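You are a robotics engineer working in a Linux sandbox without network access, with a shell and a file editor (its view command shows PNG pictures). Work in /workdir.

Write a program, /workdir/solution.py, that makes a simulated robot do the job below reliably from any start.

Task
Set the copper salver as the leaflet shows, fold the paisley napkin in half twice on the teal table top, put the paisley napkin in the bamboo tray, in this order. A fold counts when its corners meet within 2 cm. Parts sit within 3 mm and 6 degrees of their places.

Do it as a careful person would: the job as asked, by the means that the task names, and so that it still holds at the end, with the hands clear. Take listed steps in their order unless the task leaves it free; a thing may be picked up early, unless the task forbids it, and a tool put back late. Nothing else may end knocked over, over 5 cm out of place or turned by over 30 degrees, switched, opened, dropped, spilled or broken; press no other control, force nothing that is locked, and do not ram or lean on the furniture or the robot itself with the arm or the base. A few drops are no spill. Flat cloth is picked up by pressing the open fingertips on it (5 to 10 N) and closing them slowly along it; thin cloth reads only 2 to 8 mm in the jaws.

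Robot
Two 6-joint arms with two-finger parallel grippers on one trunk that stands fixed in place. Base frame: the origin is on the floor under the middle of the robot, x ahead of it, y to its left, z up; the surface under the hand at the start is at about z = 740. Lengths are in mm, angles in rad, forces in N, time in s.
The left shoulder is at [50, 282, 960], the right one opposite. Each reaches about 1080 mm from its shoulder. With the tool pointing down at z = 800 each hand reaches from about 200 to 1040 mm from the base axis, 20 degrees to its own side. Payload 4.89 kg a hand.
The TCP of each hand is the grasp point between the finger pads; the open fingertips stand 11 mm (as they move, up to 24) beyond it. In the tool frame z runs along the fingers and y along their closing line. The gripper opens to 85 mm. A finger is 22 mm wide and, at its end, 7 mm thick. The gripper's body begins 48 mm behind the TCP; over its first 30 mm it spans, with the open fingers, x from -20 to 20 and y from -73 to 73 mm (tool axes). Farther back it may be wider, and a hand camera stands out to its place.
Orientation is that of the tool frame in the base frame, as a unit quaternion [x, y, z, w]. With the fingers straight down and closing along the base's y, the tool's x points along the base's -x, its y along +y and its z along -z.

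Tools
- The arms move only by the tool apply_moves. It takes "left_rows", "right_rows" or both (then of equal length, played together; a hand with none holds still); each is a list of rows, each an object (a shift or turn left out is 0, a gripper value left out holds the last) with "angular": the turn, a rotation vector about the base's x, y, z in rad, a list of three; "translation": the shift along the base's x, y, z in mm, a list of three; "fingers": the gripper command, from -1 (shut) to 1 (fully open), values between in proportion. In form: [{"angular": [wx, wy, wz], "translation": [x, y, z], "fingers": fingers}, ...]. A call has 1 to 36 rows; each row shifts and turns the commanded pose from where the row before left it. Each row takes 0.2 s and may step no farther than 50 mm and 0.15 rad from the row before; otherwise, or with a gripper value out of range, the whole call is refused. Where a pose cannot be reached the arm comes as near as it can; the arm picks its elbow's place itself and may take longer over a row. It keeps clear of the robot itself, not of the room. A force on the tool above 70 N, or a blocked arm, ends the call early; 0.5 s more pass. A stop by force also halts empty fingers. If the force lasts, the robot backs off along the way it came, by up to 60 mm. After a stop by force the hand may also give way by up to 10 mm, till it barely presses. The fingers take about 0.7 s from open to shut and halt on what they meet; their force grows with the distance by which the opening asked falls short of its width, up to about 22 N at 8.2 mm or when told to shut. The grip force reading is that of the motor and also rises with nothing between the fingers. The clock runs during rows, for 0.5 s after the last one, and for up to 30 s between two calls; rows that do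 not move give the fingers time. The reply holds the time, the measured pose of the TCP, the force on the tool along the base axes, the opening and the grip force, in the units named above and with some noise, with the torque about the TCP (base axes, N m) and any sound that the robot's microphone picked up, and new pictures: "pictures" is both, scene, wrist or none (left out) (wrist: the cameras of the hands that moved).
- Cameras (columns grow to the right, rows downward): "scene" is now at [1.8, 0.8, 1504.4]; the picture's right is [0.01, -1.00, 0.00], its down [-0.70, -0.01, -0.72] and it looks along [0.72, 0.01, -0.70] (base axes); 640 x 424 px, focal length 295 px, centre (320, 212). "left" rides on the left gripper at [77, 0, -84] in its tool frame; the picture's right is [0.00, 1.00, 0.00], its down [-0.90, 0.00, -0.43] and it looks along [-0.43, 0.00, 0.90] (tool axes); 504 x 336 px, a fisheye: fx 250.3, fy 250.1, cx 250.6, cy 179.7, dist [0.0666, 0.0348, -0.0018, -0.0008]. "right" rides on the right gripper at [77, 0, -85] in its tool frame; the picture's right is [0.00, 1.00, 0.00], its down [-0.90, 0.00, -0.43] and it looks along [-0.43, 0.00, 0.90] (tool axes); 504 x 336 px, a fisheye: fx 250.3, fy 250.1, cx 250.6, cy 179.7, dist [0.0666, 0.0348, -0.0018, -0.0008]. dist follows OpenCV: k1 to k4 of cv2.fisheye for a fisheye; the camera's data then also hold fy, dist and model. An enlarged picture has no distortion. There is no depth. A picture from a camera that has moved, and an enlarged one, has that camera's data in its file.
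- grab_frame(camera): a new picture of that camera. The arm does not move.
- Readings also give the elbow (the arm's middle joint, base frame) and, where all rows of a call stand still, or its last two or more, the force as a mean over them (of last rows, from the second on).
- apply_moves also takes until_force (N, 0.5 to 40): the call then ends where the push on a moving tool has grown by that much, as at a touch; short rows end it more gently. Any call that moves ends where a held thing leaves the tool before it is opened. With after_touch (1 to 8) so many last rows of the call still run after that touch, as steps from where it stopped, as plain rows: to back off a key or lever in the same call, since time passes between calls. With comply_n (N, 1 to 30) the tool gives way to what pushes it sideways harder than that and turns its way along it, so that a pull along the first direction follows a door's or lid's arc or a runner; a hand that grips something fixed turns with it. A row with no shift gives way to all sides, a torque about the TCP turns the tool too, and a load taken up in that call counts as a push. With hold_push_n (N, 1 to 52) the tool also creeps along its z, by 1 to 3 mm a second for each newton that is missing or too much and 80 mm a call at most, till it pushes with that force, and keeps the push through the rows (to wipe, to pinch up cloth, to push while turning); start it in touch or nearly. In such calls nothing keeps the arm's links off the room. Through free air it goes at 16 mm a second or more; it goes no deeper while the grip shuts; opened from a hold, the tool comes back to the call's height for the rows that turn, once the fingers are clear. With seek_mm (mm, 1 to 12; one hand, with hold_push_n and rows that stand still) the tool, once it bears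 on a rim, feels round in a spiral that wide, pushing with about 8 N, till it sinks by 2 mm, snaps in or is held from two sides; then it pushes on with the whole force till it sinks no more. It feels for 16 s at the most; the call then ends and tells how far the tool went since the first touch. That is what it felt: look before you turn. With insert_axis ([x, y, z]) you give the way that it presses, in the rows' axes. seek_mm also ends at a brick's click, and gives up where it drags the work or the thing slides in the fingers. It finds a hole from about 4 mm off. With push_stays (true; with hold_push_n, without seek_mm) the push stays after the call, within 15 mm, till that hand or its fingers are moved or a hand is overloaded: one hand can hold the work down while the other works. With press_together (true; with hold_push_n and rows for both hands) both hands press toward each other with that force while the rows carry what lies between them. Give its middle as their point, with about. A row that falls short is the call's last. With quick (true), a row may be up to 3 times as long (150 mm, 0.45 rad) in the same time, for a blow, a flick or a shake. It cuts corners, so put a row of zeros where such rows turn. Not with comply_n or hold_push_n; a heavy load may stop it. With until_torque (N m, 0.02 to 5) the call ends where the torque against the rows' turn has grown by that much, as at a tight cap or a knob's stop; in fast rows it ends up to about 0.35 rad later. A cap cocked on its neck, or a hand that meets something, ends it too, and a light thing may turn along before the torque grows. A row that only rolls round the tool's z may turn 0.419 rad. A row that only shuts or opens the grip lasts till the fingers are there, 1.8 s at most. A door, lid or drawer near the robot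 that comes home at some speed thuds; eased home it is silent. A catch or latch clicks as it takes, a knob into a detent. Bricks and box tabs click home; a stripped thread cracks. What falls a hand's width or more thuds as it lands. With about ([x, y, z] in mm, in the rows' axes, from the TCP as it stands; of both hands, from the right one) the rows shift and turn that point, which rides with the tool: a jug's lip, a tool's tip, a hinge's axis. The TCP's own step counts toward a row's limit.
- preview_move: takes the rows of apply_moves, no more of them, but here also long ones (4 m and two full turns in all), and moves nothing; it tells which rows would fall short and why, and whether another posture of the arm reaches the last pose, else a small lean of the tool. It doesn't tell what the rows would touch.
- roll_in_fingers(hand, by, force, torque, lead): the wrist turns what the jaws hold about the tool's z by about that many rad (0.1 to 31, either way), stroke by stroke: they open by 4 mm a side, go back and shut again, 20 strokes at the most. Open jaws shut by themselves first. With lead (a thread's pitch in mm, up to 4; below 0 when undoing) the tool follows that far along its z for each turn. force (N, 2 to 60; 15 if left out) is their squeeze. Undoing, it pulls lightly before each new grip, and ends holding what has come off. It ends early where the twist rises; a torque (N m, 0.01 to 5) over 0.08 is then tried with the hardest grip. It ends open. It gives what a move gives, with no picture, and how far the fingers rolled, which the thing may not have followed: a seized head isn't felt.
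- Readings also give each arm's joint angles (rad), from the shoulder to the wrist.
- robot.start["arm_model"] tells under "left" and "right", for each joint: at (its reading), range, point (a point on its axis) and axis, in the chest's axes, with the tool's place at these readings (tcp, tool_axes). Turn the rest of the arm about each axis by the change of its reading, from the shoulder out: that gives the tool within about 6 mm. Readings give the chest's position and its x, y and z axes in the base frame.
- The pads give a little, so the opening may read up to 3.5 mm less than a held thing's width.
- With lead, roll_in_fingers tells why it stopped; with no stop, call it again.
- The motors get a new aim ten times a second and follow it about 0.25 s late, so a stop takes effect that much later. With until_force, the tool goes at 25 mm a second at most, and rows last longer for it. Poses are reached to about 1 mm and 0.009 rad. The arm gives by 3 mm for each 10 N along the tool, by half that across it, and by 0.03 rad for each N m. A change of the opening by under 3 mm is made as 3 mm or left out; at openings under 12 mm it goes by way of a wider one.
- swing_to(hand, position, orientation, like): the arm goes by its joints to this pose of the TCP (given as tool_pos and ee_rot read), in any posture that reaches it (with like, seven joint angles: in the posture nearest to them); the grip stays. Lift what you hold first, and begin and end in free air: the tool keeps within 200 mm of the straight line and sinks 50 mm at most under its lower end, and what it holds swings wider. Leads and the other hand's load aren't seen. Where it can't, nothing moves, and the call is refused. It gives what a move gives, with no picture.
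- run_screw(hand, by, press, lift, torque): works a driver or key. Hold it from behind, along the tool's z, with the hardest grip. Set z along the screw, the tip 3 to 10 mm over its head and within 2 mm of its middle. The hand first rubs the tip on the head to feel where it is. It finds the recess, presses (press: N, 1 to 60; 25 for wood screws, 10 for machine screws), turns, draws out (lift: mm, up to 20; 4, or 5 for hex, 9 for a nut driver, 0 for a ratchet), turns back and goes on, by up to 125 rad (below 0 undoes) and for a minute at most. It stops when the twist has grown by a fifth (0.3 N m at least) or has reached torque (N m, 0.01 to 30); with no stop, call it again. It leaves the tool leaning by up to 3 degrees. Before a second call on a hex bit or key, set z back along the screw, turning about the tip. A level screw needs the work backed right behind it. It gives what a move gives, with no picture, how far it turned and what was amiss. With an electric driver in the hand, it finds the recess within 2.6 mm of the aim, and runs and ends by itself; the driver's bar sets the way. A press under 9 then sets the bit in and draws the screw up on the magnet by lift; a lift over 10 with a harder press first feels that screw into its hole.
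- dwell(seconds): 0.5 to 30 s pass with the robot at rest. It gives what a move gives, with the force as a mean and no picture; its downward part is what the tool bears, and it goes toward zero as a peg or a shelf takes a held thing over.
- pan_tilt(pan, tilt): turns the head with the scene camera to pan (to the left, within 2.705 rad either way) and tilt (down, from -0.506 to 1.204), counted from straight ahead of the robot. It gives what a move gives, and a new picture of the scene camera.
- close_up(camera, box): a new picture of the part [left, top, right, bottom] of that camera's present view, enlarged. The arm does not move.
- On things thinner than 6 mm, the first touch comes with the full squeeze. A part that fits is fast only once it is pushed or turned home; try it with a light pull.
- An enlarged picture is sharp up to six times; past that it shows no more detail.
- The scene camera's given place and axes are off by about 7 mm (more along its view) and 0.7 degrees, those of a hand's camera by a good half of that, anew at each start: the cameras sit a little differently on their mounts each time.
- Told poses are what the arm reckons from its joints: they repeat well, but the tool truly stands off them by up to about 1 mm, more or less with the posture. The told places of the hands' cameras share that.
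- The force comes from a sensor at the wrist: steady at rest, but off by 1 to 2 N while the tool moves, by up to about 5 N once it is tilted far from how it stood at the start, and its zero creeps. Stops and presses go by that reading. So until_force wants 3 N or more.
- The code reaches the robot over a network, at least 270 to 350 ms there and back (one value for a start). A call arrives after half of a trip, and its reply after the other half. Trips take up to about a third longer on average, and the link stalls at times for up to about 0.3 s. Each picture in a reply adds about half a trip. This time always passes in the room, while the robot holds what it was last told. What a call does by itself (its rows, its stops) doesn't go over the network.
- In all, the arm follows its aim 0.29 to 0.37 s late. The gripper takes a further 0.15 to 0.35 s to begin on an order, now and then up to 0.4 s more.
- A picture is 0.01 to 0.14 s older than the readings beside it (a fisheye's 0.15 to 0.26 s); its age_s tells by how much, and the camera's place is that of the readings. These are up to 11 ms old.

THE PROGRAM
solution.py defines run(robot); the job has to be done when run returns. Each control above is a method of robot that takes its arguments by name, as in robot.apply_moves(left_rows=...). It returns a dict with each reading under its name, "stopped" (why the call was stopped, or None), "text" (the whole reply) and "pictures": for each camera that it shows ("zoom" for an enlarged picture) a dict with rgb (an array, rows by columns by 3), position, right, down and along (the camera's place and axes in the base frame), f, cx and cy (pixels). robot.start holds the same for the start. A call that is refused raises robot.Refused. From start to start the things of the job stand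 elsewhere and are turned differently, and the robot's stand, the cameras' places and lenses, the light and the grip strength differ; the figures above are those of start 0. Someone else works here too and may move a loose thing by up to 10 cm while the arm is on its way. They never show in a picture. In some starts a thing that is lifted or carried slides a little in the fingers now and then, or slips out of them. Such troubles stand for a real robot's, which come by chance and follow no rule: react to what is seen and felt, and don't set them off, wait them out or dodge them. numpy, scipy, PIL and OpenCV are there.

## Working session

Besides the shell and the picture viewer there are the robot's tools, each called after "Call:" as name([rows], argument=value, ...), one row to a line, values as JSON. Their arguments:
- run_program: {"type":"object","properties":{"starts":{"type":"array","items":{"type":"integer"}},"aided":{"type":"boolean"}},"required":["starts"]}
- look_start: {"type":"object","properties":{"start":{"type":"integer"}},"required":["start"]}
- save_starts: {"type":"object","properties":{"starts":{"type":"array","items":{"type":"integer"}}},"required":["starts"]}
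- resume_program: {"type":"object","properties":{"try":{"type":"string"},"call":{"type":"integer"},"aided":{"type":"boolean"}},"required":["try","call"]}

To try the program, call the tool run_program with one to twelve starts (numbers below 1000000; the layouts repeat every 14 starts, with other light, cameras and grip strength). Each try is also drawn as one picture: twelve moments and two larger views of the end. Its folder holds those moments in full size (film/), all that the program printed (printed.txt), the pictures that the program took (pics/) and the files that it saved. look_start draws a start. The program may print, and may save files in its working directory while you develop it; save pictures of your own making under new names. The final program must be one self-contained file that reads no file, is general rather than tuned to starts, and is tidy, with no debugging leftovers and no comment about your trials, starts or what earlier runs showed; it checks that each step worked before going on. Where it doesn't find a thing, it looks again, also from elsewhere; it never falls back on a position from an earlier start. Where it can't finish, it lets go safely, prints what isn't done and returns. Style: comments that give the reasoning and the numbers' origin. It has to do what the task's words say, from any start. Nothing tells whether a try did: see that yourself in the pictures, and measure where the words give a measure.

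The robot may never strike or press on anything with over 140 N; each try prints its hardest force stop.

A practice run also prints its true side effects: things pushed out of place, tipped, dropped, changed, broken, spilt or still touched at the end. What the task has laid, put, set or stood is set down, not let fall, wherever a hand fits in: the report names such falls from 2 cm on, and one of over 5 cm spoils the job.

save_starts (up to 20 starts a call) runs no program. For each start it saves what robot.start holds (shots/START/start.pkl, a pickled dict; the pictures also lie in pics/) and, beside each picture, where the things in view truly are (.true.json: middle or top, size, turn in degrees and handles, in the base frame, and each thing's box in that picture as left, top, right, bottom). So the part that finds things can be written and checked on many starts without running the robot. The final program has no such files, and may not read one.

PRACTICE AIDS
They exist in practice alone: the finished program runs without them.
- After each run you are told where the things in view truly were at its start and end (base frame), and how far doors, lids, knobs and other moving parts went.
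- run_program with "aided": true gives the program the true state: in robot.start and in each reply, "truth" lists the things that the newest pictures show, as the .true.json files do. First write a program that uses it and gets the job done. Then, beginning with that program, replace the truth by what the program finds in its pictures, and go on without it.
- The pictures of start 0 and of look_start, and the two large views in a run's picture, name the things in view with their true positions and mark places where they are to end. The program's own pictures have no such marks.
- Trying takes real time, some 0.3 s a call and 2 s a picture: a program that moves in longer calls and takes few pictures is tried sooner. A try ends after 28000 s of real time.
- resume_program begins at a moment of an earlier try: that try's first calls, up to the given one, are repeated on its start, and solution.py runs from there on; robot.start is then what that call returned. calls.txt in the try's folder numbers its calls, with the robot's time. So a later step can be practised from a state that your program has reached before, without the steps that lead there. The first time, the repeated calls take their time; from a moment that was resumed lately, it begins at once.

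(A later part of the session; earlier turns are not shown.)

Call:
run_program(starts=[0,7], aided=true)

```text
start 0: the program crashed; ended at 11 s after 5 calls; force stops 0; side effects: none; picture: runs/017_start0/film.png
truly, at the start (base frame, mm): glass holder middle [730.0, 412.0, 760.0], turned 16.0 degrees; guest glass middle [853.0, 381.0, 780.0], turned 100.0 degrees; glass holder middle [740.0, 170.0, 760.0], turned 85.0 degrees; guest glass middle [657.0, 194.0, 780.0], turned -88.0 degrees; sugar pot middle [726.0, 67.0, 760.0], turned 111.0 degrees; sugar pot lid middle [628.0, 111.0, 755.0], turned 106.0 degrees; paisley napkin middle [830.0, -179.0, 740.0], its own corners [[651.0, -4.0, 741.0], [658.0, -347.0, 741.0], [1000.0, -347.0, 741.0], [993.0, -3.0, 741.0]], 100% lying open; teal table top top [963.0, -150.0, 740.0], turned -90.0 degrees; guest basket top [866.0, -507.0, 745.0], turned -89.0 degrees; copper salver middle [878.0, 180.0, 746.0], turned -90.0 degrees
truly, at the end (base frame, mm): glass holder middle [730.0, 412.0, 760.0], turned 16.0 degrees; guest glass middle [853.0, 381.0, 780.0], turned 100.0 degrees; glass holder middle [740.0, 170.0, 760.0], turned 85.0 degrees; guest glass middle [657.0, 194.0, 780.0], turned -88.0 degrees; sugar pot middle [726.0, 67.0, 760.0], turned 111.0 degrees; sugar pot lid middle [628.0, 111.0, 755.0], turned 106.0 degrees; paisley napkin middle [830.0, -179.0, 740.0], its own corners [[651.0, -4.0, 741.0], [658.0, -347.0, 741.0], [1000.0, -347.0, 741.0], [993.0, -3.0, 741.0]], 100% lying open; teal table top top [963.0, -150.0, 740.0], turned -90.0 degrees; guest basket top [866.0, -507.0, 745.0], turned -89.0 degrees; bamboo tray middle [866.0, -507.0, 754.0], turned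 -89.0 degrees; copper salver middle [878.0, 180.0, 746.0], turned -90.0 degrees
Traceback (most recent call last):
  File "solution.py", line 1176, in run
    try: _run(Spy(robot))
         ~~~~^^^^^^^^^^^^
  File "solution.py", line 1114, in run
    rig.calibrate(TEA, np.array([min(napkin[0] - 40, 780), napkin[1] + 20]))
    ~~~~~~~~~~~~~^^^^^^^^^^^^^^^^^^^^^^^^^^^^^^^^^^^^^^^^^^^^^^^^^^^^^^^^^^^
  File "solution.py", line 1165, in g
    r=f(self,*a,**k); after(self,r,*a); return r
  File "solution.py", line 674, in calibrate
    self.go(hand, at(place, TABLE + height), pointing_down(yaw), width=OPEN)
    ~~~~~~~^^^^^^^^^^^^^^^^^^^^^^^^^^^^^^^^^^^^^^^^^^^^^^^^^^^^^^^^^^^^^^^^^
  File "solution.py", line 619, in go
    return self.move({hand: [(place, rotation)]}, **options)
           ~~~~~~~~~^^^^^^^^^^^^^^^^^^^^^^^^^^^^^^^^^^^^^^^^
  File "solution.py", line 615, in move
    raise Trouble(stopped or f"the {hand} hand ended {length(miss[:3]):.0f} mm off its aim")
<run_path>.Trouble: the left hand ended 86 mm off its aim

start 7: the program crashed; ended at 11 s after 5 calls; force stops 0; side effects: none; picture: runs/017_start7/film.png
truly, at the start (base frame, mm): glass holder middle [840.0, 344.0, 760.0], turned 57.0 degrees; guest glass middle [735.0, 287.0, 780.0], turned 101.0 degrees; glass holder middle [782.0, 180.0, 760.0], turned 93.0 degrees; guest glass middle [703.0, 195.0, 780.0], turned 4.0 degrees; sugar pot middle [795.0, 90.0, 760.0], turned -89.0 degrees; sugar pot lid middle [706.0, 84.0, 755.0], turned 101.0 degrees; paisley napkin middle [853.0, -172.0, 740.0], its own corners [[674.0, 3.0, 741.0], [682.0, -341.0, 741.0], [1023.0, -339.0, 741.0], [1015.0, 4.0, 741.0]], 100% lying open; teal table top top [1013.0, -150.0, 740.0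], turned -90.0 degrees; guest basket top [883.0, -508.0, 745.0], turned -93.0 degrees
truly, at the end (base frame, mm): glass holder middle [840.0, 344.0, 760.0], turned 57.0 degrees; guest glass middle [735.0, 287.0, 780.0], turned 101.0 degrees; glass holder middle [782.0, 180.0, 760.0], turned 93.0 degrees; guest glass middle [703.0, 195.0, 780.0], turned 4.0 degrees; sugar pot middle [795.0, 90.0, 760.0], turned -89.0 degrees; sugar pot lid middle [706.0, 84.0, 755.0], turned 101.0 degrees; paisley napkin middle [853.0, -172.0, 740.0], its own corners [[674.0, 3.0, 741.0], [682.0, -341.0, 741.0], [1023.0, -339.0, 741.0], [1015.0, 4.0, 741.0]], 100% lying open; teal table top top [1013.0, -150.0, 740.0], turned -90.0 degrees; guest basket top [883.0, -508.0, 745.0], turned -93.0 degrees; bamboo tray middle [883.0, -508.0, 754.0], turned -93.0 degrees; copper salver middle [928.0, 180.0, 746.0], turned -90.0 degrees
Traceback (most recent call last):
  File "solution.py", line 1176, in run
    try: _run(Spy(robot))
         ~~~~^^^^^^^^^^^^
  File "solution.py", line 1114, in run
    rig.calibrate(TEA, np.array([min(napkin[0] - 40, 780), napkin[1] + 20]))
    ~~~~~~~~~~~~~^^^^^^^^^^^^^^^^^^^^^^^^^^^^^^^^^^^^^^^^^^^^^^^^^^^^^^^^^^^
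  File "solution.py", line 1165, in g
    r=f(self,*a,**k); after(self,r,*a); return r
  File "solution.py", line 674, in calibrate
    self.go(hand, at(place, TABLE + height), pointing_down(yaw), width=OPEN)
    ~~~~~~~^^^^^^^^^^^^^^^^^^^^^^^^^^^^^^^^^^^^^^^^^^^^^^^^^^^^^^^^^^^^^^^^^
  File "solution.py", line 619, in go
    return self.move({hand: [(place, rotation)]}, **options)
           ~~~~~~~~~^^^^^^^^^^^^^^^^^^^^^^^^^^^^^^^^^^^^^^^^
  File "solution.py", line 615, in move
    raise Trouble(stopped or f"the {hand} hand ended {length(miss[:3]):.0f} mm off its aim")
<run_path>.Trouble: the left hand ended 104 mm off its aim
```

```bash
cd /workdir; ls; ls src dev runs; wc -l src/*.py dev/*.py; cat src/a_head.py src/b_view.py
```

```text
dev
m0.png
m1.png
m2.png
pics
runs
shots
solution.py
src
start0
dev:
best0.npy
best1.npy
best10.npy
best11.npy
best12.npy
best13.npy
best2.npy
best3.npy
best4.npy
best5.npy
best6.npy
best7.npy
best8.npy
best9.npy
cl.py
clh.py
dbg.py
ds.py
e1.py
e2.py
e3.py
e4.py
e5.py
e6.py
err0.npy
err1.npy
err10.npy
err11.npy
err12.npy
err13.npy
err2.npy
err3.npy
err4.npy
err5.npy
err6.npy
err7.npy
err8.npy
err9.npy
f1.py
f2.py
geo.py
lib0.py
mk.sh
mont.py
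multi.py
p1.py
t1.py
var.py

runs:
002_start0
003_start0
004_start0
005_start0
006_start0
007_start0
008_start0
009_start0
009_start1
009_start2
009_start4
009_start5
009_start6
010_start0
010_start1
010_start11
010_start12
010_start13
010_start2
010_start4
010_start5
010_start6
010_start7
010_start8
010_start9
011_start5
012_start0
012_start13
012_start5
012_start6
013_start0
013_start12
013_start4
013_start5
013_start6
013_start9
014_start0
014_start1
015_start0
015_start1
016_start10
016_start11
016_start12
016_start13
016_start2
016_start3
016_start4
016_start5
016_start6
016_start7
016_start8
016_start9
017_start0
017_start7

src:
a_head.py
b_view.py
c_find.py
d_rig.py
e_tea.py
z_run.py
   78 src/a_head.py
  241 src/b_view.py
  180 src/c_find.py
  178 src/d_rig.py
  397 src/e_tea.py
   43 src/z_run.py
   92 dev/cl.py
   21 dev/clh.py
   61 dev/dbg.py
   16 dev/ds.py
   11 dev/e1.py
   22 dev/e2.py
   18 dev/e3.py
   22 dev/e4.py
   31 dev/e5.py
   24 dev/e6.py
   28 dev/f1.py
   48 dev/f2.py
   70 dev/geo.py
   78 dev/lib0.py
   17 dev/mont.py
    9 dev/multi.py
   23 dev/p1.py
  118 dev/t1.py
    1 dev/var.py
 1827 total
"""Set the tea salver, fold the napkin twice and put it in the tray.

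Lengths are in mm and angles in rad, in the robot's base frame, unless said otherwise.
"""
import copy
from dataclasses import dataclass

import cv2
import numpy as np
from scipy import ndimage
from scipy.optimize import least_squares
from scipy.spatial.transform import Rotation

TABLE = 740.0                       # height of the table top
UP = np.array([0.0, 0.0, 1.0])


class Trouble(Exception):
    """A step did not come off; the text says what was seen or felt."""


# ---------------------------------------------------------------- geometry

def turn(vector):
    """Rotation matrix (or matrices) of a rotation vector."""
    return Rotation.from_rotvec(vector).as_matrix()


def turn_between(first, second):
    """Rotation vector that takes one orientation into another."""
    return Rotation.from_matrix(second @ first.T).as_rotvec()


def pointing_down(yaw=0.0, lean=0.0):
    """Tool orientation. At yaw 0 the jaws close along y and the camera is on the robot's
    side; a lean turns the fingertips away from the camera, about the closing line."""
    return turn([0, 0, yaw]) @ turn([0, -lean, 0]) @ np.diag([-1.0, 1.0, -1.0])


def leaning(axis):
    """The least rotation that takes the vertical into this axis."""
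    normal = np.cross(UP, axis)
    return turn(normal / (length(normal) + 1e-12) * np.arctan2(length(normal), axis[2]))


def heading(angle):
    return np.stack([np.cos(angle), np.sin(angle)], -1)


def bearing(vector):
    return np.arctan2(vector[..., 1], vector[..., 0])


def wrapped(angle):
    return (angle + np.pi) % (2 * np.pi) - np.pi


def length(vector):
    return np.linalg.norm(vector, axis=-1)


def unit(vector):
    return vector / length(vector)[..., None]


def at(place, height):
    return np.array([place[0], place[1], height], float)


def steps(half, step):
    """Evenly spaced values from -half to half, with zero among them."""
    count = int(round(half / step))
    return np.arange(-count, count + 1) * step


def lattice(*axes):
    return np.stack(np.meshgrid(*axes, indexing="ij"), -1).reshape(-1, len(axes))


# ---------------------------------------------------------------- pictures

class View:
    """A picture with its camera; it maps between pixels and the base frame."""

    def __init__(self, picture, tool=np.eye(3), error=np.zeros(6)):
        self.rgb = picture["rgb"]
        self.focal = np.array([picture["f"], picture.get("fy", picture["f"])])
        self.centre = np.array([picture["cx"], picture["cy"]], float)
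        self.bend = [*picture["dist"][::-1], 1] if picture.get("dist") is not None else None
        self.tool = tool
        self.told = (np.array(picture["position"], float),
                     np.array([picture["right"], picture["down"], picture["along"]], float))
        self.correct(error)
        self._edges = {}

    def correct(self, error):
        """Apply the mounting error: a shift and a turn, both in the tool's axes."""
        self.eye = self.told[0] + self.tool @ error[:3]
        self.axes = self.told[1] @ turn(self.tool @ error[3:]).T

    def pixel(self, points):
        local = (points - self.eye) @ self.axes.T
        if self.bend is None:
            return self.centre + self.focal * local[..., :2] / np.maximum(local[..., 2:], 1e-3)
        radius = length(local[..., :2]) + 1e-9
        angle = np.arctan2(radius, local[..., 2])
        scale = angle * np.polyval(self.bend, angle ** 2) / radius
        return self.centre + self.focal * local[..., :2] * scale[..., None]

    def point(self, pixels, height):
        """Where the rays through these pixels meet a level plane."""
        flat = (pixels - self.centre) / self.focal
        depth = np.ones_like(flat[..., :1])
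        if self.bend is not None:
            radius = length(flat)[..., None] + 1e-9
            angle = radius
            for _ in range(15):
                angle = (angle + radius / np.polyval(self.bend, angle ** 2)) / 2
            depth = radius / np.tan(angle)
        ray = np.concatenate([flat, depth], -1) @ self.axes
        return self.eye + ray * (height - self.eye[2]) / ray[..., 2:]

    def shows(self, points, margin=2):
        pixels = self.pixel(points)
        size = np.array(self.rgb.shape[1::-1])
        return ((pixels > margin) & (pixels < size - 1 - margin)).all(-1)

    def sample(self, points, image=None):
        return look_up(self.rgb if image is None else image, self.pixel(points))

    def recoloured(self, image):
        """The same view with another image in place of the picture."""
        other = copy.copy(self)
        other.rgb, other._edges = image, {}
        return other

    def edges(self, near, blur):
        """The picture's edge field, blurred by so many mm at the distance of a point."""
        sigma = max(0.7, round(blur * self.focal[0] / length(near - self.eye) * 4) / 4)
        if sigma not in self._edges:
            self._edges[sigma] = edge_field(self.rgb, sigma)
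        return self._edges[sigma]


def look_up(image, pixels):
    """Bilinear values of an image at pixels of any shape; zero outside it."""
    count = pixels.size // 2
    grid = np.zeros((-(-count // 1024) * 1024, 2), np.float32)      # remap wants a 2-D map
    grid[:count] = np.clip(pixels.reshape(-1, 2), -9, 9999)
    values = cv2.remap(image, grid.reshape(-1, 1024, 2), None, cv2.INTER_LINEAR)
    values = values.reshape(len(grid), -1)[:count].astype(np.float32)
    return values.reshape(pixels.shape[:-1] + image.shape[2:])


def level_grid(low, high, height, step=1.0):
    """Points of a level rectangle; the first index runs along x and the second along y."""
    xs, ys = (np.arange(low[i], high[i] + step / 2, step) for i in (0, 1))
    return np.stack(np.broadcast_arrays(xs[:, None], ys[None, :], float(height)), -1)


def edge_field(rgb, sigma):
    """Colour edges as (cos 2a, sin 2a) of their normal a, near 1 long on a clear edge.

    The doubled angle ignores which side is brighter, and dividing by the contrast round
    about makes teal on teal count as much as white on black. The floor in the divisor,
    a step of about 3 % in brightness, keeps the grain from counting.
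    """
    image = cv2.GaussianBlur(np.log(rgb.astype(np.float32) + 20), (0, 0), sigma)
    across, down = (cv2.Sobel(image, -1, *order) * (sigma / 8) for order in ((1, 0), (0, 1)))
    xx, yy, xy = (across ** 2).sum(-1), (down ** 2).sum(-1), (across * down).sum(-1)
    size = np.sqrt(xx + yy) + 1e-6
    standing_out = size / (cv2.GaussianBlur(size, (0, 0), 3 * sigma) + 0.006)
    weight = np.tanh(np.maximum(standing_out - 0.6, 0))
    return np.dstack([xx - yy, 2 * xy]) * (weight / size ** 2)[..., None]


def coolness(rgb):
    """About +0.25 on the teal table, 0 on grey and white, below -0.3 on gold and copper."""
    red, green, blue = np.moveaxis(np.asarray(rgb, np.float32), -1, 0)
    return (blue - red) / (blue + red + 10)


class Outline:
    """The visible edges of a thing, as points with their tangents in its own frame."""

    def __init__(self, circles=(), lines=()):
        """Circles are (x, y, z, radius, side); side +1 or -1 keeps only the half towards or
        away from the camera, for an edge that the thing itself hides elsewhere."""
        rows = []
        for x, y, z, radius, side in circles:
            for c, s in heading(np.linspace(0, 2 * np.pi, 24 + int(radius), endpoint=False)):
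                rows.append([x + radius * c, y + radius * s, z, -s, c, 0, side * c, side * s, 0])
        for start, end in np.array(lines, float).reshape(-1, 2, 3):
            for point in np.linspace(start, end, 2 + int(length(end - start) / 4)):
                rows.append([*point, *unit(end - start), 0, 0, 0])
        self.points, self.tangents, self.facing = np.split(np.array(rows), 3, axis=1)

    def match(self, views, places, turns, blur):
        """For each pose, how well the outline lies on the pictures' edges (0 to about 1)."""
        back = np.swapaxes(turns, -1, -2)
        points = places[:, None] + self.points @ back
        total = 0
        for view in views:
            pixels = view.pixel(points)
            du, dv = np.moveaxis(unit(view.pixel(points + 0.1 * self.tangents @ back) - pixels + 1e-9), -1, 0)
            field = look_up(view.edges(places.mean(0), blur), pixels)
            along = field[..., 0] * (dv * dv - du * du) - field[..., 1] * 2 * du * dv
            seen = ((self.facing @ back) * (view.eye - points)).sum(-1) >= 0
            total = total + (along * seen).sum(-1) / np.maximum(seen.sum(-1), 0.7 * seen.shape[-1])
        return total / len(views)

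    def fit(self, views, place, rotation, freedoms, grain=1.0, keep=4, stiffness=0.0):
        """Search round a pose for the best match. Each freedom is (six numbers, half range,
        step): a shift and a turn per unit. The best few poses of the full lattice are each
        refined by a pattern search, since rims give side peaks one wall thickness apart.
        Grain is the lattice's step in mm; stiffness is what a turn costs, in score per rad."""
        ways = np.array([way for way, _, _ in freedoms], float)
        step = np.array([size for _, _, size in freedoms], float)

        def poses(amounts):
            moves = amounts @ ways
            return place + moves[:, :3], turn(moves[:, 3:]) @ rotation

        def scores(amounts, blur):
            matches = [self.match(views, *poses(chunk), blur)
                       for chunk in np.array_split(amounts, 1 + len(amounts) // 1000)]
            return np.concatenate(matches) - stiffness * length(amounts @ ways[:, 3:])

        axes = [steps(half, size) for _, half, size in freedoms]
        amounts = lattice(*axes)
        coarse = scores(amounts, 0.7 * grain).reshape([len(axis) for axis in axes])
        peaks = np.where(coarse == ndimage.maximum_filter(coarse, 3), coarse, -1).ravel()
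        pattern = lattice(*[[0, -1, 1]] * len(step)) * step
        best = (-1, None)
        for amount in amounts[np.argsort(-peaks)[:keep]]:
            for fineness in (0.5 * grain, 0.3, 0.1):
                for _ in range(12):
                    nearby = amount + pattern * fineness / grain
                    tried = scores(nearby, max(fineness, 0.3))
                    amount = nearby[tried.argmax()]
                    if tried.argmax() == 0:
                        break
            best = max(best, (tried.max(), amount), key=lambda pair: pair[0])
        places, turns = poses(best[1][None])
        return float(self.match(views, places, turns, 0.3)[0]), places[0], turns[0]


def shift(direction, half, step=1.0):
    return (*direction, 0, 0, 0), half, step


def pivot(axis, half, step):
    return (0, 0, 0, *axis), half, step


def best_rectangle(share, grid, size, band=None):
    """Where a rectangle of this size covers most of a mask and leaves least of it just outside:
    score (1 at best), middle and yaw. With a band, only so broad a frame of it counts."""
    step = grid[1, 0, 0] - grid[0, 0, 0]
    axis = steps(length(np.array(size)) / 2 + 25, step)
    spots = lattice(axis, axis)
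    best = (-1, None, None)
    for yaw in np.radians(np.arange(-45, 45, 3)):
        beyond = (abs(spots @ turn([0, 0, yaw])[:2, :2]) - np.array(size) / 2).max(-1)
        inside, outside = (beyond < 0) & (beyond > -(band or 1e9)), (beyond > 4) & (beyond < 22)
        kernel = (inside / inside.sum() - outside / outside.sum()).reshape(len(axis), -1)
        score = cv2.filter2D(share.astype(np.float32), -1, kernel, borderType=cv2.BORDER_CONSTANT)
        peak = np.unravel_index(score.argmax(), score.shape)
        best = max(best, (float(score[peak]), grid[peak][:2], yaw), key=lambda one: one[0])
    return best


def mounting_error(views, middle, half):
    """The hand camera's error on its mount, from several views of the flat napkin.

    Patches of the print are matched between the views; the error is that shift and turn
    of the camera for which all rays to one patch meet in one point of the table.
    """
    grid = level_grid(middle - half, middle + half, TABLE + 1, 0.5)
    flats = []
    for view in views:
        grey = cv2.GaussianBlur(view.sample(grid).mean(-1), (0, 0), 1.5)
        flats.append(grey / (cv2.GaussianBlur(grey, (0, 0), 15) + 5))
    patch, roam = 24, 50            # half a 24 mm patch, sought within 25 mm (in half mm)
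    reach = patch + roam
    inner = np.zeros(grid.shape[:2], np.uint8)
    inner[reach:-reach, reach:-reach] = 1
    corners = cv2.goodFeaturesToTrack(flats[0], 120, 0.05, 16, mask=inner)
    found = []
    for number, (col, row) in enumerate([] if corners is None else corners[:, 0].astype(int)):
        wanted = flats[0][row - patch:row + patch + 1, col - patch:col + patch + 1]
        for index, (view, flat) in enumerate(zip(views, flats)):
            likeness = cv2.matchTemplate(flat[row - reach:row + reach + 1, col - reach:col + reach + 1],
                                         wanted, cv2.TM_CCOEFF_NORMED)
            i, j = np.unravel_index(likeness.argmax(), likeness.shape)
            if likeness[i, j] > 0.88 and 0 < i < 2 * roam and 0 < j < 2 * roam:
                offset = [k - roam + (a - c) / (2 * (a - 2 * b + c) - 1e-9) for k, (a, b, c)
                          in ((i, likeness[i - 1:i + 2, j]), (j, likeness[i, j - 1:j + 2]))]
                found.append([index, number, *view.pixel(grid[row, col] + at(offset, 0) / 2)])
    found = np.array(found).reshape(-1, 4)
    which, patches = found[:, :2].astype(int).T
    if np.bincount(which, minlength=len(views)).min() < 10:
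        raise Trouble("too little of the napkin's print was seen to calibrate a hand camera")

    def misses(error):
        points = np.zeros((len(found), 2))
        for index, view in enumerate(views):
            view.correct(error)
            points[which == index] = view.point(found[which == index, 2:], TABLE + 1)[:, :2]
        means = np.stack([np.bincount(patches, column) for column in points.T], -1)
        return (points - means[patches] / np.bincount(patches)[patches, None]).ravel()

    result = least_squares(misses, np.zeros(6), loss="soft_l1", f_scale=0.3,
                           x_scale=[1, 1, 1, 0.005, 0.005, 0.005])
    # The mounts are told to within some 4 mm and half a degree; far more is a false fit.
    if np.median(abs(result.fun)) > 0.5 or length(result.x[:3]) > 16 or length(result.x[3:]) > 0.04:
        raise Trouble("the views of the napkin do not agree")
    return result.x
```

```bash
cd /workdir; cat src/c_find.py src/d_rig.py
```

```text
# ---------------------------------------------------------------- the tea set: what it looks like

@dataclass(frozen=True, eq=False)
class Kind:
    """A sort of part; its frame has the origin in the middle of the rim (a lid's: of the disc)."""
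    name: str
    radius: float       # of the rim
    rim: float          # height of the rim over the foot
    top: float          # height of the highest point over the foot
    seat: float         # height of the foot over the table once the part is in its place
    grip: float         # height of the TCP over the foot when the part is held
    width: float        # between the jaws
    outline: Outline


# Sizes measured in rectified close-ups. Each grip lets the fingertips overlap the part by
# 14 mm (knob) to 30 mm, and keeps them above the salver's edge or the holder's rim.
POT = Kind("sugar pot", 29, 40, 40, 4, 34, 58, Outline([(0, 0, 0, 29, 0), (0, 0, 0, 26.9, 0)]))
LID = Kind("lid", 29, 10, 31, 37, 41, 16, Outline([(0, 0, 0, 29, 0), (0, 0, 19, 8, 0)]))
HOLDER = Kind("glass holder", 25.8, 40, 40, 4, 35, 51, Outline([(0, 0, 0, 25.8, 0), (0, 0, 0, 23.8, 0)]))
GLASS = Kind("glass", 27, 80, 80, 14, 72, 53,
             Outline([(0, 0, 0, 27, 0), (0, 0, 0, 24.9, 0), (0, 0, -3.7, 26.6, 1), (0, 0, -3.3, 24.8, -1)]))
KINDS = {POT: 1, LID: 1, HOLDER: 2, GLASS: 2}       # and how many there are of each
HANDLE = 44.0                                       # a holder's handle ends this far from its axis

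# The salver's frame: x towards the single far ring, z = 0 on the table. Its edge is a bead
# 11 mm up; the rings stand 10 mm up. The leaflet puts the pot in the far ring and the
# holders in the two near ones, with their handles to the right.
SALVER_HALF = np.array([80.0, 95.0])
POT_RING = np.array([36.0, 0.0])
HOLDER_RINGS = np.array([[-32.0, -45.0], [-32.0, 45.0]])
HANDLE_TURN = -np.pi / 2
SALVER = Outline(lines=[((side * 79.7, -76, 10.5), (side * 79.7, 76, 10.5)) for side in (-1, 1)]
                 + [((-61, side * 94.7, 10.5), (61, side * 94.7, 10.5)) for side in (-1, 1)])


@dataclass(eq=False)
class Part:
    kind: Kind
    place: np.ndarray               # middle of the rim
    axis: np.ndarray                # unit vector from the foot to the rim
    handle: np.ndarray = None       # a holder's: unit vector from the axis to the handle

    @property
    def foot(self):
        return self.place - self.kind.rim * self.axis

    @property
    def tilt(self):
        return float(np.arccos(np.clip(self.axis[2], -1, 1)))


@dataclass
class Salver:
    middle: np.ndarray
    yaw: float

    def spot(self, offset):
        return self.middle + np.asarray(offset) @ turn([0, 0, self.yaw])[:2, :2].T

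    def distance(self, places):
        """From its edge; zero on it."""
        local = (places - self.middle) @ turn([0, 0, self.yaw])[:2, :2]
        return length(np.maximum(abs(local) - SALVER_HALF, 0))


def is_copper(rgb):
    """Copper is a deep orange; the bamboo and the gold rims have far more green in them."""
    return (coolness(rgb) < -0.3) & (rgb[..., 1] < 0.68 * rgb[..., 0].astype(float))


def looks_like(kind, view, place, axis=UP):
    """Tell the round things apart by their colours, inside the rim and on it."""
    def ring(radii):
        spots = heading(np.linspace(0, 2 * np.pi, 48, endpoint=False))[:, None] * np.array(radii)[:, None]
        return coolness(view.sample(place + spots @ leaning(axis)[:, :2].T))

    low, middle, high = np.percentile(ring(np.arange(3, kind.radius - 5, 2)), [15, 50, 85])
    rim = ring(kind.radius - np.array([0.5, 1.0, 1.5]))
    if kind is POT:         # white sugar in a teal rim
        return -0.3 < low < 0.12 and np.median(rim.max(-1)) > 0.15
    if kind is LID:         # teal all over
        return middle > 0.15 and np.median(rim.max(-1)) > 0.12
    if kind is HOLDER:      # bare metal
        return middle > -0.35 and high < 0.15 and np.median(rim) < 0.15
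    gold = np.median(rim.min(-1))
    return gold < min(0.05, middle - 0.1) or (gold < -0.2 and middle > -0.55)


def round_things(views, kind, low, high, slack=0.0):
    """Circles of a kind's rim in a rectangle, at the height of a part that stands on the table:
    (score, place, clearest view), best first. Slack, in mm, admits parts that lean."""
    grid = level_grid(low, high, TABLE + kind.rim + 4 * slack)
    axis = steps(kind.radius + 6, 1.0)
    spots = lattice(axis, axis)
    radii = [kind.radius] if kind is LID else [kind.radius + 0.2, kind.radius - 2.3]
    ring = sum(np.exp(-0.5 * ((length(spots) - radius) / (0.6 + slack / 2)) ** 2) for radius in radii)
    kernels = (heading(2 * bearing(spots[:, ::-1])) * ring[:, None] / ring.sum()).reshape(len(axis), -1, 2)
    maps = []
    for view in views:
        field = edge_field(view.sample(grid), 0.8 + slack / 2) * view.shows(grid, 4)[..., None]
        score = sum(cv2.filter2D(field[..., i], -1, kernels[..., i]) for i in (0, 1))
        maps.append(score)
    # Views must agree on a circle, which tells its height; but the fingers or a glass may
    # hide it in some, so the best two decide. They may differ by 2 mm from the arm's own error.
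    score = np.sort([ndimage.maximum_filter(one, 3) for one in maps], 0)[-2:].mean(0)
    score = cv2.GaussianBlur(score, (0, 0), 0.7)
    rows, cols = np.nonzero((score == ndimage.maximum_filter(score, 15)) & (score > 0.18))
    found = []
    for i, j in zip(rows, cols):
        view = views[np.argmax([one[max(i - 1, 0):i + 2, max(j - 1, 0):j + 2].max() for one in maps])]
        if looks_like(kind, view, grid[i, j]):
            found.append((float(score[i, j]), grid[i, j], view))
    return sorted(found, key=lambda one: -one[0])


def find_handle(view, place, axis, expected=None):
    """The direction of a holder's handle: a grey wire, 4 mm thick, that leaves the rim
    2 mm under its top and runs level for 14 mm. None if no direction stands out."""
    frame = leaning(axis)
    angles = np.radians(np.arange(0, 360, 0.5))
    out, aside = (heading(angles + quarter) @ frame[:, :2].T for quarter in (0, np.pi / 2))
    wire = place - 2 * axis + out[:, None] * np.arange(28.5, 40)[:, None]

    def greyness(offset):
        return np.exp(-(coolness(view.sample(wire + offset * aside[:, None])) / 0.14) ** 2).mean(-1)

    score = (greyness(-0.8) + greyness(0.8)) / 2 - np.maximum(greyness(-6), greyness(6)) / 2
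    flanks = Outline(lines=[((28, side, -2), (39, side, -2)) for side in (-1.9, 1.9)])
    score += flanks.match([view], np.tile(place, (len(angles), 1)), frame @ turn(angles[:, None] * UP), 0.4)
    score = ndimage.gaussian_filter1d(score, 3, mode="wrap")
    if expected is not None:
        score[out @ expected < np.cos(0.45)] = 0
    best = score.argmax()
    rival = score[abs(wrapped(angles - angles[best])) > 0.4].max()
    return out[best] if score[best] > max(0.55, rival + 0.15) else None


def fit_standing(kind, views, guess, span, axis=UP):
    """Score and Part for a rim at the guessed height and lean, within span mm of the guess."""
    freedoms = [shift((1, 0, 0), span), shift((0, 1, 0), span)]
    score, place, _ = kind.outline.fit(views, guess, leaning(axis), freedoms)
    return score, Part(kind, place, axis)


def fit_leaning(kind, views, guess, span):
    """Score and Part for a rim that may lean by 30 degrees. It takes views from two sides:
    one view of a circle fits two leans equally well."""
    freedoms = [shift((1, 0, 0), span, 2), shift((0, 1, 0), span, 2), shift(UP, 9, 3),
                pivot((1, 0, 0), 0.45, 0.15), pivot((0, 1, 0), 0.45, 0.15)]
    score, place, rotation = kind.outline.fit(views, guess, np.eye(3), freedoms, grain=2, keep=10)
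    return score, Part(kind, place, rotation[:, 2])


def fit_held(view, expected, jaws):
    """Score and Part for a part in the jaws. The flat pads leave it free to slide between
    them, down by as much as they overlap it, and to swing about their closing line; of the
    lid they hide too much to tell a swing."""
    kind = expected.kind
    depth = 8 if kind is LID else 16
    freedoms = [shift(np.cross(jaws, UP), 7), shift(UP, depth + 2), shift(jaws, 1)]
    if kind is not LID:
        freedoms.append(pivot(jaws, 0.24, 0.08))
    score, place, rotation = kind.outline.fit([view], expected.place - (depth - 3) * UP,
                                              leaning(expected.axis), freedoms, stiffness=0.3)
    return score, Part(kind, place, rotation[:, 2])


def fit_salver(views, guess, span):
    """Score and Salver, by its outer edge: the rings' shine changes with the view, while
    copper against teal is plain from everywhere."""
    plain = [view.recoloured(100 + 200 * np.clip(coolness(view.rgb), -0.45, 0.1)[..., None].repeat(2, -1))
             for view in views]
    grain = max(1.0, span / 6)
    freedoms = [shift((1, 0, 0), span, grain), shift((0, 1, 0), span, grain), pivot(UP, span / 120, grain / 80)]
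    score, place, rotation = SALVER.fit(plain, at(guess.middle, TABLE), turn([0, 0, guess.yaw]),
                                        freedoms, grain=grain, keep=2)
    return score, Salver(place[:2], float(bearing(rotation[:, 0])))


# ---------------------------------------------------------------- the robot

SIDE = {"left": 1, "right": -1}
OPEN = 85.0
CLEAR = TABLE + 140         # TCP height from which the fingertips pass 20 mm over a seated glass
STILL = {"translation": [0, 0, 0]}


def arm_plane(hand, place, rotation):
    """Bearing of the plane in which the arm bends, and the wrist's place in that plane.

    The numbers are those of robot.start["arm_model"]: the arm turns about an upright axis at
    (60, +-420), its shoulder is 960 up, and the wrist, 242 behind the TCP, is 134 to the side.
    """
    wrist = place - 242 * rotation[..., 2] - np.array([60, 420 * SIDE[hand], 960])
    spread = np.maximum(length(wrist[..., :2]), 135)
    angle = bearing(wrist) + SIDE[hand] * np.arcsin(134 / spread)
    return angle, np.stack([np.sqrt(spread ** 2 - 134 ** 2), wrist[..., 2]], -1)


def roll_of(hand, place, rotation):
    """The wrist's roll: the tool's yaw, counted from the arm's plane."""
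    x, z = -rotation[..., 0], -rotation[..., 2]
    level = x[..., :2] - z[..., :2] * (x[..., 2] / (1 + z[..., 2]))[..., None]     # lean taken out
    return wrapped(bearing(level) - arm_plane(hand, place, rotation)[0])


def reachable(hand, place, rotation):
    """Upper arm and forearm make 817 mm, and a last link of 100 mm stands square to the tool.
    12 mm of the stretch and 0.2 rad of the roll's 3.05 are kept in reserve."""
    angle, wrist = arm_plane(hand, place, rotation)
    link = unit(np.stack([-rotation[..., 2, 2], (rotation[..., :2, 2] * heading(angle)).sum(-1)], -1))
    return (length(wrist - 100 * link) < 805) & (abs(roll_of(hand, place, rotation)) < 2.85)


def fingertip(width):
    """How far the fingertips stand beyond the TCP; they swing on an arc (measured by touch)."""
    return float(np.interp(width, [0, 30, 40, 50, 60, 72, 85], [25, 24.5, 23.5, 22, 20.5, 17, 11]))


def gripper_points(width):
    """Points on the outside of the gripper, in the tool frame: pads, links, body and camera."""
    half, tip = width / 2, fingertip(width)
    rows = [(11, half, tip), (11, half + 8, tip), (11, half + 11, tip - 20), (14, half + 20, tip - 36),
            (18, half + 30, tip - 50), (20, max(half + 30, 62), -48), (20, 74, -62), (38, 0, -62)]
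    points = [(x * i, y * j, z) for x, y, z in rows for i in (-1, 0, 1) for j in (-1, 1)]
    points += [(x, y, z) for x, z in ((60, -64), (80, -64), (102, -76), (-58, -70)) for y in (-25, 0, 25)]
    return np.array(points, float)


class Rig:
    """The robot's controls, in terms of poses to go to and places to look at."""

    def __init__(self, robot):
        self.robot = robot
        self.now = robot.start
        self.error = {hand: np.zeros(6) for hand in SIDE}
        self.mount = {hand: (robot.start["pictures"][hand], self.place(hand), self.rotation(hand))
                      for hand in SIDE}

    def place(self, hand):
        return np.array(self.now[hand + "_tool_pos"], float)

    def rotation(self, hand):
        return Rotation.from_quat(self.now[hand + "_ee_rot"]).as_matrix()

    def width(self, hand):
        return self.now[hand + "_width"]

    def play(self, rows, **options):
        """Play rows for one hand or both, 36 to a call; returns why they were stopped, if so."""
        count = max(map(len, rows.values()))
        rows = {hand + "_rows": own + [STILL] * (count - len(own)) for hand, own in rows.items()}
        for first in range(0, count, 36):
            try:
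                self.now = self.robot.apply_moves(**{name: own[first:first + 36] for name, own in rows.items()},
                                                  **options)
            except self.robot.Refused as reason:
                raise Trouble(f"a move was refused: {reason}")
            if self.now["stopped"]:
                break
        return self.now["stopped"]

    def legs(self, hand, poses):
        """From the present pose through the given (place, rotation) ones, each as place, axis and
        yaw; None keeps a value. The yaw is counted so that the wrist stays within its range."""
        place, rotation = self.place(hand), self.rotation(hand)
        legs = []
        for new_place, new_rotation in [(None, None), *poses]:
            place = place if new_place is None else np.array(new_place, float)
            rotation = rotation if new_rotation is None else new_rotation
            yaw = arm_plane(hand, place, rotation)[0] + roll_of(hand, place, rotation)
            legs.append([*place, *-rotation[:, 2], yaw])
        return np.array(legs)

    def move(self, ways, step=40.0, width=None, strict=True):
        """Take each hand named in ways through its poses, both in step, at most so many mm a row.
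        Unless told otherwise, a stop or an end off the mark is Trouble."""
        legs = {hand: self.legs(hand, poses) for hand, poses in ways.items()}
        changes = [np.diff(own, axis=0) for own in legs.values()]
        needs = [np.maximum(length(one[:, :3]) / step, length(one[:, 3:]) / 0.13) for one in changes]
        counts = np.ceil(np.max(needs, 0) + 1e-6).astype(int)
        rows = {}
        for hand, own in legs.items():
            track = np.vstack([own[:1]] + [np.linspace(a, b, n + 1)[1:] for a, b, n in zip(own, own[1:], counts)])
            turns = [leaning(unit(one[3:6])) @ pointing_down(one[6]) for one in track]
            rows[hand] = [{"translation": offset.tolist(), "angular": turn_between(a, b).tolist()}
                          for offset, a, b in zip(np.diff(track[:, :3], axis=0), turns, turns[1:])] + [STILL]
            if width is not None:
                rows[hand][0]["fingers"] = width / OPEN * 2 - 1
        stopped = self.play(rows)
        for hand, own in legs.items():
            miss = self.legs(hand, [])[0] - own[-1]
            if strict and (stopped or length(miss[:3]) > 5 or length(miss[3:]) > 0.06):
                raise Trouble(stopped or f"the {hand} hand ended {length(miss[:3]):.0f} mm off its aim")
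        return stopped

    def go(self, hand, place=None, rotation=None, **options):
        return self.move({hand: [(place, rotation)]}, **options)

    def travel(self, aims, width=None):
        """Empty hands to these (place, rotation) poses, by way of a height clear of everything."""
        ways = {}
        for hand, (place, rotation) in aims.items():
            here = self.place(hand)
            ways[hand] = [(at(here, max(here[2], CLEAR)), None), (at(place, max(place[2], CLEAR)), rotation),
                          (place, None)]
        self.move(ways, width=width)

    def sink(self, hand, depth, step, force):
        """Straight down, ending at a touch; says whether something ended it early."""
        count = max(1, int(np.ceil(depth / step)))
        return bool(self.play({hand: [{"translation": [0, 0, -depth / count]}] * count}, until_force=force))

    def jaws(self, hands, width):
        """The fingers need up to 0.75 s to begin and 0.7 s for their whole stroke."""
        self.play({hand: [{"fingers": width / OPEN * 2 - 1}] + [STILL] * 3 for hand in hands})

    def park(self, hands=tuple(SIDE)):
        """In front of the table and to the sides, where the arms hide nothing from the head."""
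        self.travel({hand: (np.array([480, 520 * SIDE[hand], 1000]), pointing_down()) for hand in hands})

    def look(self, camera):
        picture = self.robot.grab_frame(camera=camera)["pictures"][camera]
        return self.view_of(camera, picture)

    def view_of(self, camera, picture):
        return View(picture) if camera == "scene" else View(picture, self.rotation(camera), self.error[camera])

    def look_closely(self, hand, place, radius):
        """An enlarged picture of a ball of this radius, from a hand's camera."""
        picture, old_place, old_rotation = self.mount[hand]
        back = old_rotation @ self.rotation(hand).T         # the camera rides on the tool
        view = View(picture, old_rotation, self.error[hand])
        spot = old_place + back @ (place - self.place(hand))
        size = np.array(view.rgb.shape[1::-1])
        half = np.clip(view.focal[0] * radius / length(spot - view.eye), 42, size.min() / 2)
        middle = np.clip(view.pixel(spot), half, size - half)
        box = [int(edge) for edge in (*(middle - half), *(middle + half))]
        return self.view_of(hand, self.robot.close_up(camera=hand, box=box)["pictures"]["zoom"])

    def calibrate(self, hand, middle):
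        """Find a hand camera's mounting error over the napkin's print.

        The error is some 4 mm, more than the rings' play. To tell a shift from a turn the same
        patch must be seen in different parts of the picture, from different heights and yaws.
        """
        views = []
        for yaw, height, ahead, aside in ((0, 170, -20, 0), (0, 150, -10, -100), (0, 150, 50, 0),
                                          (0, 150, -10, 100), (0, 260, -60, 0), (0, 100, -10, 0),
                                          (1.3, 130, -10, 0), (2.5, 140, -10, 0)):
            yaw *= -SIDE[hand]
            place = middle + ahead * heading(yaw) + aside * heading(yaw + np.pi / 2)
            self.go(hand, at(place, TABLE + height), pointing_down(yaw), width=OPEN)
            views.append(self.look(hand))
        self.error[hand] = mounting_error(views, middle, 110)
```

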